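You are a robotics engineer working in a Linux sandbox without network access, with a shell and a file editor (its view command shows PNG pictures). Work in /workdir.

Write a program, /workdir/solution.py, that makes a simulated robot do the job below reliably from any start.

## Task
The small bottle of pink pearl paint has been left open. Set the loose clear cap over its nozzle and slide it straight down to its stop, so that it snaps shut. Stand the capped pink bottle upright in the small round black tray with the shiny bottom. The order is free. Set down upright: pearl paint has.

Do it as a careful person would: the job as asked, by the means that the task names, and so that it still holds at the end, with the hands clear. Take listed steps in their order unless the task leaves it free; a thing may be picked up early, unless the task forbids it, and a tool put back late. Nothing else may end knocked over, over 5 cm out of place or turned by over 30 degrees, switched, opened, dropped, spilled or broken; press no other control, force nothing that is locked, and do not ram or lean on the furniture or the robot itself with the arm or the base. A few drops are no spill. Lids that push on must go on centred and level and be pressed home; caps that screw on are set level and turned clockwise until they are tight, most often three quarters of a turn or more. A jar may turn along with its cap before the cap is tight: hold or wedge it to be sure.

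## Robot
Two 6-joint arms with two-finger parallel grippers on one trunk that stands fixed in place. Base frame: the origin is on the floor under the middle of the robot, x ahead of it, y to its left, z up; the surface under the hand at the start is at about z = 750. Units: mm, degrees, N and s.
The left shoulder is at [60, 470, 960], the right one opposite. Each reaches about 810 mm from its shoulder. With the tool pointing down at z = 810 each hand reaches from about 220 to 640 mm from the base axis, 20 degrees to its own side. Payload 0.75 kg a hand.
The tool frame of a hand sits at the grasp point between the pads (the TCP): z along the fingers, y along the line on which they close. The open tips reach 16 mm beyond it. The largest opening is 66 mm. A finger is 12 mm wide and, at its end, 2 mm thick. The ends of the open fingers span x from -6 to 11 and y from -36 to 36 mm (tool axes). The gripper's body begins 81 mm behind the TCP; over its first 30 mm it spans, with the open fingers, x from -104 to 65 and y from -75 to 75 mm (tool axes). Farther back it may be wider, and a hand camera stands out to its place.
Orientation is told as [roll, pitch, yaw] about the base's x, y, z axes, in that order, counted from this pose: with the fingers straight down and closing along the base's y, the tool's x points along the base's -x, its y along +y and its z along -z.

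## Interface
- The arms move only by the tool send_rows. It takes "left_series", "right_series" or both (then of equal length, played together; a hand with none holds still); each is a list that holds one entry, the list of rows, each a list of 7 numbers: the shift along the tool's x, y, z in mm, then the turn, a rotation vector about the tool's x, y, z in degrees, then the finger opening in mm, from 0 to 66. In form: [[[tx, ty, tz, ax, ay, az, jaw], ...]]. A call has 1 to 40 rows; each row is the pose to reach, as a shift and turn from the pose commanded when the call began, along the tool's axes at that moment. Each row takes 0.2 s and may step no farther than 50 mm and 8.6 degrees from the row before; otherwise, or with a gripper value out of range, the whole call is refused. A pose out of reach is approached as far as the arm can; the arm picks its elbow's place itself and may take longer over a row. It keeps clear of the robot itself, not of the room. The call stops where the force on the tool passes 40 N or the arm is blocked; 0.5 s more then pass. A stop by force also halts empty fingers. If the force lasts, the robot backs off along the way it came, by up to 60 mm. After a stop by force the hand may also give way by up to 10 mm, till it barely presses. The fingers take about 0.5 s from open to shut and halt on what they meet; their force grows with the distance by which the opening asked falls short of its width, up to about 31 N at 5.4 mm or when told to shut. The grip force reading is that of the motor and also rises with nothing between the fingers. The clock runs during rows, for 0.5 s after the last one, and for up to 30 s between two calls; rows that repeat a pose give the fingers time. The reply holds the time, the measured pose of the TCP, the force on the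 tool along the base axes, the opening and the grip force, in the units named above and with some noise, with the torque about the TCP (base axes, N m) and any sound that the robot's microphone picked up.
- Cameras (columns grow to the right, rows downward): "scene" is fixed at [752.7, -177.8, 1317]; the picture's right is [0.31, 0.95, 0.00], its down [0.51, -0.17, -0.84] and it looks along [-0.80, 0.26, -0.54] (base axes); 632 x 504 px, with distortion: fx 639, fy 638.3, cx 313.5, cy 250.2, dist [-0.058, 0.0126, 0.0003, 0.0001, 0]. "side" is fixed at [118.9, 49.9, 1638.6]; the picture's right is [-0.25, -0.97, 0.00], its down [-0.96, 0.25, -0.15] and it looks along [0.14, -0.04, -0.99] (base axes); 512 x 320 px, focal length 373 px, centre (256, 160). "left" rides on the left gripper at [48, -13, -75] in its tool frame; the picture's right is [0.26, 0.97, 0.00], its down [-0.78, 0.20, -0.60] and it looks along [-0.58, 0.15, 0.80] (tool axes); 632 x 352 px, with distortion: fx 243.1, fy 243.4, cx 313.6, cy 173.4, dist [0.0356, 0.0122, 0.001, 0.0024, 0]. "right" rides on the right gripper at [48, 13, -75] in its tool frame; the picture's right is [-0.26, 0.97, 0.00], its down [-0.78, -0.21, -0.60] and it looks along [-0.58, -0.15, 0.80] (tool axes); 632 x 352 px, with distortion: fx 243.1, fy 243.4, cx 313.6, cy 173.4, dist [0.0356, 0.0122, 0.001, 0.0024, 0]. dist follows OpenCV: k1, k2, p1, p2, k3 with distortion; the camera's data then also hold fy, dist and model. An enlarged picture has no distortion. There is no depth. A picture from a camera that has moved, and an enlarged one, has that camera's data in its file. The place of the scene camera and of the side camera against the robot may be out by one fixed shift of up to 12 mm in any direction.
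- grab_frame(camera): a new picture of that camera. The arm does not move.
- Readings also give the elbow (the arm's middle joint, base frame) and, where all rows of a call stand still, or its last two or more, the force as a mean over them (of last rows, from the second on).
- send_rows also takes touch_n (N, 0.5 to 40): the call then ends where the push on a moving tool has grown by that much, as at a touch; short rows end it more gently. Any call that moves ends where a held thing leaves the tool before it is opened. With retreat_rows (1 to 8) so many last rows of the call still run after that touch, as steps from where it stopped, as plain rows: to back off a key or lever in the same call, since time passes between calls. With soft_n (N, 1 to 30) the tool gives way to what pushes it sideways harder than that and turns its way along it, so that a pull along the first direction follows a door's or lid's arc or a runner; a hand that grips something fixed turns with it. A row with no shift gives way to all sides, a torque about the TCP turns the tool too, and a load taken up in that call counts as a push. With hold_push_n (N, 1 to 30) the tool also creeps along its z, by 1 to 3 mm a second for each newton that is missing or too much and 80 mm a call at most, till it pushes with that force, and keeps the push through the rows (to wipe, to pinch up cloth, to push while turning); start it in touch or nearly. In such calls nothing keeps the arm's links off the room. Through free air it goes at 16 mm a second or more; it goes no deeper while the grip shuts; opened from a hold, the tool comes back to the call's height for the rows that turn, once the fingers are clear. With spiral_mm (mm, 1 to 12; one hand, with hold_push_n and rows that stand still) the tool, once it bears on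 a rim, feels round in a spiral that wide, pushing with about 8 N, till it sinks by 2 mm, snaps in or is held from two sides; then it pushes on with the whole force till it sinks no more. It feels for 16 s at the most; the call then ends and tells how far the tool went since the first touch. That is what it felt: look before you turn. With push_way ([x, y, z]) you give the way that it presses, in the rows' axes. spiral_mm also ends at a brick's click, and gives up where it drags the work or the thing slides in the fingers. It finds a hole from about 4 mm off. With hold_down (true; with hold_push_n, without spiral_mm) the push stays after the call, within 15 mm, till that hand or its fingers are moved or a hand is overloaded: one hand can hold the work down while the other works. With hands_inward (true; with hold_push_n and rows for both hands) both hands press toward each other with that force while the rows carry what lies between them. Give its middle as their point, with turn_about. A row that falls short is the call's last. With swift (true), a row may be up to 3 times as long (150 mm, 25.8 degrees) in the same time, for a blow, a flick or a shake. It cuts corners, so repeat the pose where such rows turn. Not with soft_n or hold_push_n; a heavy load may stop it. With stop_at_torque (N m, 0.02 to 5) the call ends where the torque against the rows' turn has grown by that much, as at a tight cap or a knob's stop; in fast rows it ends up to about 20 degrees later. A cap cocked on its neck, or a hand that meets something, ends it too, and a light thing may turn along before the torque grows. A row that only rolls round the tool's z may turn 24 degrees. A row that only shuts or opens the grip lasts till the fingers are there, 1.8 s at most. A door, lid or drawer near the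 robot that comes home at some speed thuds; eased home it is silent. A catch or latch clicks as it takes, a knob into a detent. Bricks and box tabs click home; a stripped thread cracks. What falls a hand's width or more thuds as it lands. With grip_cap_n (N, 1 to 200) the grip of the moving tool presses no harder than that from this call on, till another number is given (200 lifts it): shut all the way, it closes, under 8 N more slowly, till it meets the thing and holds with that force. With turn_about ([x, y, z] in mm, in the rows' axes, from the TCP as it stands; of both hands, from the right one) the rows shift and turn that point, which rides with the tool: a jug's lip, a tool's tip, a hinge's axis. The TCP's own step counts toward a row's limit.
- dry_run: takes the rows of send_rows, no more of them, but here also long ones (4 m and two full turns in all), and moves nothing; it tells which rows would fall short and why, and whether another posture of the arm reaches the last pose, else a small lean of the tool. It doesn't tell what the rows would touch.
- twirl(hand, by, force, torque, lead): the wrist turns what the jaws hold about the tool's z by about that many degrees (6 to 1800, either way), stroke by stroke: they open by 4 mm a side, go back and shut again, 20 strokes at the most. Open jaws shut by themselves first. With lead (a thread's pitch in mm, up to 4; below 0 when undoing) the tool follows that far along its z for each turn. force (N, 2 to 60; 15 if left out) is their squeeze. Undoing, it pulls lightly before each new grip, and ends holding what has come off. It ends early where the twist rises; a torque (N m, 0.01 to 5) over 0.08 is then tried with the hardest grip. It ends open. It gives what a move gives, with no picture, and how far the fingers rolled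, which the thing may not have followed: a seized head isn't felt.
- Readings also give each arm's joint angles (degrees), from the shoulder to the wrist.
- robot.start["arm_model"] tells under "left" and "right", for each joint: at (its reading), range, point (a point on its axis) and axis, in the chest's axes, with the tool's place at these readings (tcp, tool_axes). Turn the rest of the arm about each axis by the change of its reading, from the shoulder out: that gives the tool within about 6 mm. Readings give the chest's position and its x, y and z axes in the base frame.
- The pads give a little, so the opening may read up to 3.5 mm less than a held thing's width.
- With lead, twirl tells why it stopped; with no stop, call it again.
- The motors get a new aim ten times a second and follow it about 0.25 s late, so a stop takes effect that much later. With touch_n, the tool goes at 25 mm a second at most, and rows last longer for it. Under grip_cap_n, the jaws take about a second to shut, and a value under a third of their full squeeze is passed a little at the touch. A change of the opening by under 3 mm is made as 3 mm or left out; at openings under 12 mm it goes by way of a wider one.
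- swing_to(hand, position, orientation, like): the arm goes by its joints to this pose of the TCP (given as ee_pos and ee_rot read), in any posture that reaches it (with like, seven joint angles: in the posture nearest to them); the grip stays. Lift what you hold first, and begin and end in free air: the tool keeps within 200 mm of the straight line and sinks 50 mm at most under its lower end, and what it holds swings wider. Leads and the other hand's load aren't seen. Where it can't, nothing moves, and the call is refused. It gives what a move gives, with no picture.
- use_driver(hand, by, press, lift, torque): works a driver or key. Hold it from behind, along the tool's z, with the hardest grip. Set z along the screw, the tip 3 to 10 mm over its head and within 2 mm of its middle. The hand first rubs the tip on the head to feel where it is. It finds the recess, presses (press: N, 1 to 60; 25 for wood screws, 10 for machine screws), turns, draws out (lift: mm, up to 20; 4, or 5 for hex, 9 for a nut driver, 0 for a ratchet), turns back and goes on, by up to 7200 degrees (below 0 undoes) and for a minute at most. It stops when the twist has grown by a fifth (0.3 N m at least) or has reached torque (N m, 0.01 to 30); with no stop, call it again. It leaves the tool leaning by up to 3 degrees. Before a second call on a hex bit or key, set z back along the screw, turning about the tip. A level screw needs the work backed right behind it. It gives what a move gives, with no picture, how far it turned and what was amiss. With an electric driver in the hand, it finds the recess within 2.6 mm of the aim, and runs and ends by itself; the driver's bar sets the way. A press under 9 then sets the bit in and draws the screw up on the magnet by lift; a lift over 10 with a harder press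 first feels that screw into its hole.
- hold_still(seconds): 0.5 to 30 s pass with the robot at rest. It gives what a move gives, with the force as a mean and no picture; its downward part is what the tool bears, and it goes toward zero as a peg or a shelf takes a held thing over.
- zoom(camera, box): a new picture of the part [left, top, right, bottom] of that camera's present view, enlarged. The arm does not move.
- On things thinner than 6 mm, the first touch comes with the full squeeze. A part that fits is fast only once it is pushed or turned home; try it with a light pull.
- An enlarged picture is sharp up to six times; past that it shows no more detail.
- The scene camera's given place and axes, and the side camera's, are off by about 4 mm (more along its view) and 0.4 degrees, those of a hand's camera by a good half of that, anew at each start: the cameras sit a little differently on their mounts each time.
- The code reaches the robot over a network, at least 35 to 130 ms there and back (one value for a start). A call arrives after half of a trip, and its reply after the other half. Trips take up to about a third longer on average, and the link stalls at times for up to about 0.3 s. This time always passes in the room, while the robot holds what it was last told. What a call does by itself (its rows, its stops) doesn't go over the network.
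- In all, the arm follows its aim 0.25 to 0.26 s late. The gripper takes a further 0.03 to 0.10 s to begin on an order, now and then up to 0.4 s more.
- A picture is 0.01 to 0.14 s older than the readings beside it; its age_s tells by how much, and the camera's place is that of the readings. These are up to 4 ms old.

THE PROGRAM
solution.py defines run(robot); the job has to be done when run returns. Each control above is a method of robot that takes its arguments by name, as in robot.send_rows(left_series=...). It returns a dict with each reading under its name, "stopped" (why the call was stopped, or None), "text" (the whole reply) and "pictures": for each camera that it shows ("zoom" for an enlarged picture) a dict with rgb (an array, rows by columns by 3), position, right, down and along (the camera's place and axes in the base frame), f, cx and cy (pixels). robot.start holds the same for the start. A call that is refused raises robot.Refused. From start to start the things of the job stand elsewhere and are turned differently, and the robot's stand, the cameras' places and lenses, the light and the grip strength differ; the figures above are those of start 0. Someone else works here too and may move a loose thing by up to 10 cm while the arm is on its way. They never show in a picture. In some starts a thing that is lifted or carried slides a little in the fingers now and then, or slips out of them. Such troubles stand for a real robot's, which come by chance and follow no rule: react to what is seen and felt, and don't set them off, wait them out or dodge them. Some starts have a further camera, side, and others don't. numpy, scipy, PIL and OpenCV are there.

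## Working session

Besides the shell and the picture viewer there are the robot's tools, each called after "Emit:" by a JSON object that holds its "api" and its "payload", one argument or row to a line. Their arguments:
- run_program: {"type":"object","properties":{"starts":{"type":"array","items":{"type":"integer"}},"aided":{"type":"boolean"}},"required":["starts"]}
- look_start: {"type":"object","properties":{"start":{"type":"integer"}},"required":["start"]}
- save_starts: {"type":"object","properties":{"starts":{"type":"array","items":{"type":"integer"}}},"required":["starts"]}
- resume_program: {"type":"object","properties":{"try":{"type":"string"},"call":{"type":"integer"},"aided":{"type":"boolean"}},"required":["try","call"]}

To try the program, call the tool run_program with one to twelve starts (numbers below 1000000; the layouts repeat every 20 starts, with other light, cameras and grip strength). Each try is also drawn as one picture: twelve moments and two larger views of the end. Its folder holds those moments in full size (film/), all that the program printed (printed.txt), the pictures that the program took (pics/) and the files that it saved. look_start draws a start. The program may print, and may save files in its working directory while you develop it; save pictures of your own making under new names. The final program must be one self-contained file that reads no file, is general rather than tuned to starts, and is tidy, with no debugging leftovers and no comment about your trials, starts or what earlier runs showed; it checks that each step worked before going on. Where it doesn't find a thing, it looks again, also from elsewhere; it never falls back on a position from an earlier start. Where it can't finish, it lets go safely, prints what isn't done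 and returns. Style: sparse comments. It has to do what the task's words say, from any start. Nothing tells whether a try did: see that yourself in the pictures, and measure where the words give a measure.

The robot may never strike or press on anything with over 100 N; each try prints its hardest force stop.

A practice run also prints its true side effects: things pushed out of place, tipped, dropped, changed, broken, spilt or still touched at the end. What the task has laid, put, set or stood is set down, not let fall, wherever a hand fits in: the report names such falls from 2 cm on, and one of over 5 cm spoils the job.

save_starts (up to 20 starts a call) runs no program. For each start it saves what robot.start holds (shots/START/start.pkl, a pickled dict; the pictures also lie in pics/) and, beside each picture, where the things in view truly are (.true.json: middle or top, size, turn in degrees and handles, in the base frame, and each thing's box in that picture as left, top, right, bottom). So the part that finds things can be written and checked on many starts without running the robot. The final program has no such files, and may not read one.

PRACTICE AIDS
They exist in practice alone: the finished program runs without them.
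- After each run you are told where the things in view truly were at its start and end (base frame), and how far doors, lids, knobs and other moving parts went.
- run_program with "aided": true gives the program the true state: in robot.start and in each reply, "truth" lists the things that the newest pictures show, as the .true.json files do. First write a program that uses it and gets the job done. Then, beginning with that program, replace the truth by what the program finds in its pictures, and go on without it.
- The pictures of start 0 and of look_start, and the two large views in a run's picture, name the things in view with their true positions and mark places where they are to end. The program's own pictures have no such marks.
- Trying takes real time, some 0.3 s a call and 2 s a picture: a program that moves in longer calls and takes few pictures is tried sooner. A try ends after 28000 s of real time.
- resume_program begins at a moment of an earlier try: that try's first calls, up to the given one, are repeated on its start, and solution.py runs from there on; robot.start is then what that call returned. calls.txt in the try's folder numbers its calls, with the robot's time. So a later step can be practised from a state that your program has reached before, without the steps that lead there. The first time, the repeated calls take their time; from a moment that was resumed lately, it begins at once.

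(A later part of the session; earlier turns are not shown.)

```bash
cd /workdir && ls runs/017_start57 | head -80 && cat runs/017_start57/log.txt | cut -c1-220
```

```text
calls.txt
film
film.png
fit001.jpg
fit002.jpg
fit003.jpg
fit004.jpg
fit005.jpg
fit006.jpg
fit007.jpg
fit008.jpg
fit009.jpg
fit010.jpg
fit011.jpg
fit012.jpg
fit013.jpg
fit014.jpg
fit015.jpg
fit016.jpg
fit017.jpg
fit018.jpg
fit019.jpg
fit020.jpg
fit021.jpg
fit022.jpg
fit023.jpg
fit024.jpg
fit025.jpg
fit026.jpg
fit027.jpg
fit028.jpg
fit029.jpg
fit030.jpg
log.txt
pics
printed.txt
solution.py
   3.6 2 >> survey cap [ 370. -120.  760.] bottle [341. -43. 791.] tray [314. 105. 756.]
   8.0 3 go r [ 254.3 -140.9 1001.2] err [-0.7 -0.9  1.2] F [ -6.6 -14.   -6. ] jaw 65.9  
   9.4 5   fit 1 fingers calibrate 0.82 0.50 foot [-0.9  0.5 -0.3] axis [ 0.  -0.1 57.3]
   9.4 7   fit 2 pink bottle identify 0.80 0.93 foot [351.7 -43.7 752.9] axis [-1.8 -0.  57.3]
   9.4 7   fit 3 pink bottle identify 0.29 1.00 foot [318.4 -66.8 755.2] axis [44.1 31.5 18.6]
   9.4 8   fit 4 cap identify 0.84 1.00 foot [ 380.1 -120.8  749.7] axis [-2.1 -0.1 57.3]
   9.4 8   fit 5 cap identify 0.78 1.00 foot [ 382.  -121.4  741.6] axis [55.2 12.3 -9.2]
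   9.4 9   fit 6 tray identify 0.48 0.50 foot [328.1  90.2 767. ] axis [ 0.1  0.  57.3]
  12.8 10 go r [ 345.3 -140.9  999.8] err [ 0.3 -0.9 -0.2] F [-11.6 -12.4  -6.3] jaw 65.9  
  16.6 13 go r [ 434.5 -138.8  999.2] err [-0.5  1.2 -0.8] F [-17.8 -15.5  -7.4] jaw 65.9  
  24.5 17 go l [ 254.7  140.1 1000.6] err [-0.3  0.1  0.6] F [-7.7 13.5 -5.9] jaw 65.9  
  25.9 19   fit 7 fingers calibrate 0.70 0.50 foot [0.4 1.3 0.8] axis [ 0.  -0.1 57.3]
  28.3 21 go l [ 344.4  139.3 1001.3] err [-0.6 -0.7  1.3] F [-13.4  13.5  -5.8] jaw 65.9  
  29.7 24   fit 8 blue bottle identify 0.71 1.00 foot [397.1 235.2 744.9] axis [ 0.8  3.1 57.2]
  29.7 24   fit 9 blue bottle identify 0.24 1.00 foot [365.2 204.  758.6] axis [39.3 40.8  8.2]
  29.7 24 >> cap_bottle cap [ 370. -120.  760.] bottle [341. -43. 791.] tray [314. 105. 756.]
  29.7 24 >> pick cap [ 370. -120.  760.] bottle [341. -43. 791.] tray [314. 105. 756.]
  37.9 26 go r [ 379.8 -128.1  888.9] err [-0.4  0.1  0.9] F [-11.8 -12.2  -0.6] jaw 65.9  
  37.9 27   fit 10 cap identify 0.75 1.00 foot [ 368.  -116.7  749. ] axis [ 0.2 -0.4 57.3]
  37.9 27   fit 11 cap identify 0.55 1.00 foot [ 368.4 -109.7  749.6] axis [ -5.  -57.1   1. ]
  41.3 29 go r [ 368.7 -125.4  889.1] err [-0.1 -0.3  1.1] F [14.  12.2 -2.7] jaw 35.9  
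  43.7 30 go r [ 368.6 -125.8  812.9] err [-0.2 -0.7  0.9] F [2.4 2.8 6.5] jaw 35.9  
  43.7 31   fit 12 cap track 0.85 1.00 foot [ 368.6 -118.   750.1] axis [ 0.3  0.2 57.3]
  45.6 32 go r [ 369.2 -118.6  770.9] err [ 0.2 -0.7  0.2] F [-9.2 -9.5  5. ] jaw 35.9  
  45.6 33   fit 13 cap track 0.86 1.00 foot [ 368.7 -117.7  750. ] axis [ 0.2  0.2 57.3]
  49.9 35 go r [ 370.8 -116.6  887.9] err [ 1.8  1.  -0.1] F [ 0.5 -0.6 -9.4] jaw 10.5  
  49.9 36   fit 14 cap weigh_up 0.92 0.85 foot [ 370.7 -116.2  865.6] axis [ 0.2  0.1 57.3]
  53.1 37 go r [341.2 -48.7 883.8] err [-0.5 -1.7  0.3] F [ -9.3 -16.5  -0.4] jaw 10.5  
  53.1 38   fit 15 pink bottle identify 0.77 1.00 foot [339.5 -39.1 751.7] axis [-0.1 -0.5 57.3]
  53.1 38   fit 16 pink bottle identify 0.23 0.97 foot [342.4 -84.7 754.9] axis [-0.2 57.3  1.4]
  53.1 38 >> slide_on cap [343. -52. 871.] bottle [341. -43. 791.] tray [314. 105. 756.]
  53.1 39   fit 17 cap weigh_up 0.91 0.84 foot [341.5 -48.4 859.8] axis [ 0.2  0.4 57.3]
  55.0 40 go r [339.4 -42.1 868.8] err [ 0.4 -1.5 -1.4] F [ -8.4 -14.1   1.2] jaw 10.5  
  56.4 41 go r [338.5 -40.4 860.8] err [-0.5  0.2 -0.8] F [1.7 2.9 7.1] jaw 10.5  
  57.8 42 go r [337.7 -40.8 860.8] err [-1.3 -0.2 -0.8] F [-3.6 -5.1 -5.7] jaw 10.5  
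  59.2 43 go r [338.8 -39.9 863.7] err [-0.2  0.7  2.1] F [-3.7 -4.2 -7. ] jaw 10.5  
  60.6 44 go r [337.9 -42.3 859.1] err [-1.1 -1.7 -2.5] F [1.4 2.  0.5] jaw 10.5  
  62.0 45 go r [338.6 -41.7 860.2] err [-0.4 -1.1 -1.4] F [-1.3 -1.4 -1.8] jaw 10.5  
  62.0 46   fit 18 pink bottle track 0.77 0.91 foot [338.7 -40.  749.6] axis [ 0.2  0.1 57.3]
  63.5 47 go r [338.8 -40.3 860.9] err [ 0.1 -0.  -0.7] F [-10.6 -15.4   0.1] jaw 10.5  
  64.9 48 go r [337.5 -40.8 861. ] err [-1.2 -0.5 -0.6] F [ 5.1 10.  -6.9] jaw 10.5  
  66.3 49 go r [339.  -40.9 861.6] err [ 0.3 -0.6  0. ] F [ -6.  -10.2  -3. ] jaw 10.5  
  67.7 50 go r [338.3 -39.7 861.7] err [-0.4  0.6  0.1] F [-6.3 -8.1 -0.3] jaw 10.5  
  69.1 51 go r [338.  -41.  861.5] err [-0.7 -0.7 -0.1] F [-1.6 -4.  -3.2] jaw 10.5  
  70.5 52 go r [339.  -40.4 862. ] err [ 0.3 -0.1  0.4] F [-4.3 -6.1  1.5] jaw 10.5  
  70.5 53   fit 19 pink bottle track 0.77 0.92 foot [339.3 -39.8 749.9] axis [ 0.   0.  57.3]
  72.2 54 go r [338.7 -40.5 849.4] err [-0.2 -0.3 -0.2] F [0.  1.3 5.1] jaw 10.5  
  73.6 55 go r [338.9 -39.9 841.4] err [-0.   0.3 -0.2] F [2.  2.4 6.3] jaw 10.5  
  75.0 56 go r [339.3 -40.2 840.1] err [0.4 0.  0.2] F [ 8.1 12.9 -1.1] jaw 10.5 load 0.0 dq [-0.02, -0.09, 0.51, -0.16, -0.81, 0.1] lag [-0.01, 1.68, 0.07, 0.01, 0.02, -0.16] 
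  76.4 57 go r [339.2 -40.  840. ] err [0.3 0.2 1.4] F [-3.6 -7.5  3.5] jaw 10.5 load 0.0 dq [-0.01, 0.03, -0.03, 0.11, 0.0, 0.02] lag [-0.06, 0.12, 0.63, -0.04, 0.07, -0.0] 
  77.8 58 go r [339.6 -40.  838.4] err [ 0.7  0.2 -0.1] F [-5.3 -8.9  4.2] jaw 10.5 load 3.0 dq [-0.01, 0.24, -0.09, -0.1, -0.04, -0.04] lag [-0.09, 0.04, 0.14, -0.01, 0.03, 0.02] 
  79.2 59 go r [339.9 -39.5 838.2] err [1.  0.7 1.3] F [ 5.7  5.6 11. ] jaw 10.5 load 3.0 dq [0.01, 0.02, 0.04, -0.04, -0.26, 0.14] lag [-0.1, -0.09, -0.34, -0.18, 0.11, -0.02] 
  80.6 60 go r [339.6 -39.8 838.2] err [0.7 0.4 1.5] F [ 0.4 -1.5  9.9] jaw 10.5 load 6.0 dq [-0.02, 0.03, -0.08, 0.09, 0.24, -0.38] lag [-0.09, -0.39, -0.61, -0.09, 0.17, -0.01] 
  82.0 61 go r [339.5 -39.7 838.1] err [0.6 0.5 1.4] F [ 4.9  7.  16. ] jaw 10.5 load 9.0 dq [0.02, -0.04, 0.1, -0.01, -0.17, 0.03] lag [-0.11, -0.74, -0.69, -0.03, 0.15, -0.4] 
  83.4 62 go r [339.2 -39.8 837. ] err [0.3 0.4 0.4] F [ 2.6  5.7 19.2] jaw 10.5 load 13.5 dq [0.02, 0.01, 0.23, -0.02, -0.35, 0.04] lag [-0.04, -1.2, -0.73, -0.06, -0.28, -0.36] 
  84.8 63 go r [339.3 -39.8 837.1] err [0.4 0.4 1.6] F [-5.7 -9.2 15.2] jaw 10.5 load 13.5 dq [0.02, 0.0, -0.03, -0.08, 0.03, 0.36] lag [0.03, -1.3, -0.1, -0.16, -0.23, -0.0] 
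  86.2 64 go r [339.4 -39.7 837. ] err [0.5 0.5 1.4] F [ -8.9 -12.8  15.5] jaw 10.5 load 14.0 dq [-0.06, 0.08, -0.14, 0.18, 0.15, -0.27] lag [0.02, -1.26, -0.29, -0.03, -0.1, 0.14] 
  87.6 65 go r [339.7 -39.6 838.2] err None F [ -6.4 -12.8  -2.7] jaw 10.5 load 0.0 dq [0.03, -0.02, -0.24, -0.15, 0.37, 0.22] lag [0.02, 1.43, 0.06, -0.15, 0.52, 0.28] 
  89.0 66 go r [339.4 -39.1 843.8] err [-0.3  0.5 -2.4] F [ 0.1  0.1 -8.6] jaw 10.5 load 0.0 dq [0.02, -0.43, -0.46, 0.15, 0.99, -0.1] lag [0.12, 2.9, 0.68, -0.06, -0.21, 0.36] 
  89.0 67   fit 20 pink bottle track 0.74 0.56 foot [339.5 -39.5 756.8] axis [-0.3  0.  57.3]
  89.0 67 >> set_down cap [341. -42. 832.] bottle [341. -42. 798.] tray [314. 105. 756.]
  90.7 68 go r [340.  -38.8 845.9] err [0.5 0.6 0.9] F [-0.1  2.6 -6.3] jaw 10.5  
  92.0 69 go r [340.5 -38.4 842.3] err [1.  1.  0.3] F [1.8 0.8 4.7] jaw 10.5  
  93.4 70 go r [340.4 -38.8 841.7] err [0.9 0.6 0.9] F [ 9.4 14.2 -5.6] jaw 10.5 load 0.0 dq [-0.02, -0.06, 0.26, -0.0, -0.3, -0.01] lag [0.01, 2.64, -0.25, -0.2, 0.35, -0.03] 
  94.8 71 go r [339.3 -39.7 839.5] err [-0.2 -0.3 -0.7] F [ 1.  -0.1  0.7] jaw 10.5 load 0.0 dq [0.02, 0.03, 0.41, 0.09, -0.34, 0.06] lag [-0.01, 0.72, 0.13, -0.11, 0.09, -0.0] 
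  96.2 72 go r [339.6 -39.2 839.4] err [0.1 0.2 1.4] F [-4.7 -7.2  3.5] jaw 10.5 load 0.0 dq [0.0, 0.01, 0.04, -0.01, -0.25, 0.01] lag [0.04, 0.13, 0.7, -0.06, 0.16, 0.17] 
  97.6 73 go r [339.6 -39.1 836.9] err [ 0.1  0.3 -1. ] F [-2.3 -5.   4.7] jaw 10.5 load 3.0 dq [0.01, 0.35, -0.12, -0.03, -0.03, 0.13] lag [0.07, 0.17, 0.39, -0.1, -0.07, 0.35] 
  99.0 74 go r [340.  -38.6 837. ] err [0.5 0.8 1.6] F [3.7 6.1 9.7] jaw 10.5 load 0.0 dq [-0.01, -0.06, 0.13, 0.01, -0.37, -0.12] lag [0.08, 0.18, -0.05, -0.1, 0.13, 0.28] 
 100.4 75 go r [340.  -38.7 836.9] err [0.5 0.7 1.4] F [-0.3 -0.1 10.1] jaw 10.5 load 3.0 dq [-0.01, 0.05, -0.08, 0.01, 0.13, -0.01] lag [0.04, -0.07, 0.01, -0.08, 0.03, 0.21] 
 100.4 75 >> let_go cap [341. -42. 826.] bottle [341. -42. 791.] tray [314. 105. 756.]
 101.8 76 go r [339.6 -38.7 837. ] err None F [ 0.7  1.7 -2.8] jaw 10.5 load 0.0 dq [-0.0, -0.05, 0.06, 0.13, -0.02, -0.09] lag [-0.01, 1.43, 0.33, 0.14, 0.18, -0.04] 
 105.4 78 go r [335.7 -44.7 879.8] err [-0.4  0.2  1.5] F [ 4.3  3.4 -9. ] jaw 34.4  
 106.8 79 go r [335.1 -46.1 886.3] err [-0.6 -1.4 -1.7] F [-0.5 -0.1 -9.8] jaw 34.4  
 106.8 79 >> deliver cap [341. -42. 826.] bottle [341. -42. 791.] tray [314. 105. 756.]
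 106.8 79 >> pick cap [341. -42. 826.] bottle [341. -42. 791.] tray [314. 105. 756.]
 110.0 80 go r [334.9 -46.4 958.6] err [-0.2 -0.3 -1.4] F [-0.2  0.7 -9.7] jaw 34.4  
 118.7 82 go l [336.4 -34.  886.1] err [ 0.7 -0.7 -1.9] F [-12.1  24.8  -2.7] jaw 65.9  
 118.7 83   fit 21 pink bottle identify 0.71 1.00 foot [333.8 -50.2 752. ] axis [ 1.6  2.9 57.2]
 118.7 83   fit 22 pink bottle identify 0.18 1.00 foot [345.4  -2.7 761.2] axis [ -9.4 -56.3   5.5]
 122.0 85 go l [332.9 -37.5 883.8] err [-1.1 -0.5 -4.2] F [ 13.4 -28.   -0.3] jaw 35.9  
 123.4 86 go l [333.7 -36.7 878.6] err [-0.3  0.3  1.4] F [ 12.6 -23.5   0.2] jaw 35.9  
 123.4 87   fit 23 pink bottle track 0.71 1.00 foot [337.7 -43.4 750.4] axis [ 0.1 -0.1 57.3]
 125.3 88 go l [337.3 -41.8 834.7] err [-0.7  1.8 -1.2] F [-9.4 16.2  2.5] jaw 35.9  
 126.7 89 go l [337.2 -41.8 834.1] err [-0.8  1.8 -1.8] F [-11.9  21.3   2. ] jaw 35.9  
 128.1 90 go l [337.8 -42.5 834.3] err [-0.2  1.1 -1.6] F [-9.  15.3  2.2] jaw 35.9  
 129.5 91 go l [337.  -43.6 835.4] err [-1.  -0.  -0.5] F [ 3.9 -6.   1.9] jaw 35.9  
 130.9 92 go l [337.4 -43.6 835.3] err [-0.6 -0.  -0.6] F [ 2.  -5.1  2.5] jaw 35.9  
 130.9 93   fit 24 pink bottle track 0.58 1.00 foot [338.3 -43.4 749.7] axis [-0.1 -0.  57.3]
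 134.2 95 go l [337.6 -43.  855.5] err [-0.3  0.6 -5.7] F [-1.4  2.1 -9.2] jaw 10.7  
 134.2 96   fit 25 pink bottle weigh_up 0.52 0.92 foot [336.7 -42.4 769.8] axis [ 0.3 -0.7 57.3]
 138.0 97 go l [327.1  92.  864.5] err [-1.4  1.2  2.8] F [ 11.3 -16.7  -3.2] jaw 10.7  
 138.0 98   fit 26 tray identify 0.78 0.50 foot [312.5 101.9 748.7] axis [-0.1  0.  57.3]
 139.6 99 go l [312.8 102.8 863.7] err [-0.1  0.4  2. ] F [ 12.  -15.2  -3.8] jaw 10.7  
 139.6 100   fit 27 tray identify 0.77 0.56 foot [313.3 103.1 749.1] axis [-0.1  0.  57.3]
 139.6 101   fit 28 pink bottle weigh_up 0.54 0.92 foot [313.1 101.8 778.2] axis [-0.3  0.2 57.3]
 139.6 101 >> set_down cap [315. 104. 854.] bottle [315. 104. 820.] tray [314. 105. 756.]
 141.3 102 go l [312.6 103.6 863.4] err [-0.9 -0.2 -0.3] F [-8.1  8.6  0.3] jaw 10.7  
 142.7 103 go l [313.2 103.4 844.6] err [-0.3 -0.4  2.1] F [ 1.7 -2.6  7.6] jaw 10.7  
 144.1 104 go l [314.1 104.9 842.6] err [0.6 1.1 0.1] F [-7.9 10.2  2. ] jaw 10.7  
 145.5 105 go l [314.6 103.8 841.5] err [ 1.1 -0.   0.4] F [ 2.3 -2.6  5.9] jaw 10.7 load 0.0 dq [0.03, 0.13, 0.11, 0.05, -0.64, -0.04] lag [-0.16, 0.21, 0.09, -0.38, -0.05, -0.18] 
 146.9 106 go l [314.4 104.3 840.9] err [0.9 0.5 0.9] F [-2.1  2.5  3. ] jaw 10.7 load 0.0 dq [-0.02, 0.03, 0.07, 0.0, -0.0, -0.02] lag [-0.11, 0.12, 0.41, -0.4, -0.11, -0.24] 
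 148.3 107 go l [314.1 104.4 840.3] err [0.6 0.6 0.9] F [-7.4 11.   0.7] jaw 10.7 load 0.0 dq [0.04, 0.11, -0.08, -0.06, 0.16, 0.18] lag [-0.13, 0.16, 0.46, -0.46, 0.17, -0.05] 
 149.7 108 go l [314.3 104.1 840.1] err [0.8 0.3 1.3] F [ 2.1 -0.8  5.8] jaw 10.7 load 0.0 dq [0.0, 0.03, 0.01, 0.01, -0.14, -0.02] lag [-0.03, 0.13, -0.05, -0.46, 0.33, 0.39] 
 151.1 109 go l [314.  104.5 837.1] err [ 0.5  0.7 -1.5] F [ 0.1 -0.7  4.5] jaw 10.7 load 3.0 dq [0.0, 0.35, 0.09, 0.02, -0.24, -0.03] lag [-0.02, 0.19, -0.15, -0.43, 0.09, 0.37] 
 152.6 110 go l [313.9 104.6 836.8] err [0.4 0.8 1.2] F [-1.4  0.3  8.7] jaw 10.7 load 0.0 dq [0.0, 0.01, 0.05, 0.0, -0.06, -0.0] lag [-0.01, 0.13, -0.16, -0.48, 0.54, 0.42] 
 154.0 111 go l [314.1 103.7 836.9] err [ 0.6 -0.1  1.6] F [ 2.2 -1.6 13.2] jaw 10.5 load 3.0 dq [0.05, -0.02, 0.05, 0.02, -0.34, 0.02] lag [0.05, -0.19, -0.27, -0.46, 0.21, 0.45] 
 154.0 111 >> let_go cap [316. 105. 827.] bottle [315. 105. 793.] tray [314. 105. 756.]
 155.4 112 go l [313.7 104.1 837.2] err None F [-1.2  1.  -3.8] jaw 10.7 load 0.0 dq [0.0, -0.03, -0.06, -0.0, 0.29, -0.08] lag [0.05, 1.42, 0.12, -0.05, 0.44, -0.02] 
 159.0 114 go l [307.9 111.  879.8] err [-1.2  1.1  1.3] F [ -0.7  -0.6 -10.2] jaw 34.6  
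 160.4 115 go l [307.3 111.8 889. ] err [-0.6  0.8  1. ] F [ -1.1   1.  -10.7] jaw 34.6  
 160.4 116   fit 29 pink bottle identify 0.74 1.00 foot [313.4 103.1 752.3] axis [-0.8  0.3 57.3]
 160.4 116   fit 30 pink bottle identify 0.22 0.97 foot [266.2 102.  757.1] axis [ 55.3 -14.5  -4.5]
 162.7 117 go l [306.3 113.7 959.6] err [-1.   1.9 -0.4] F [  0.4   0.2 -10.6] jaw 34.6  
```

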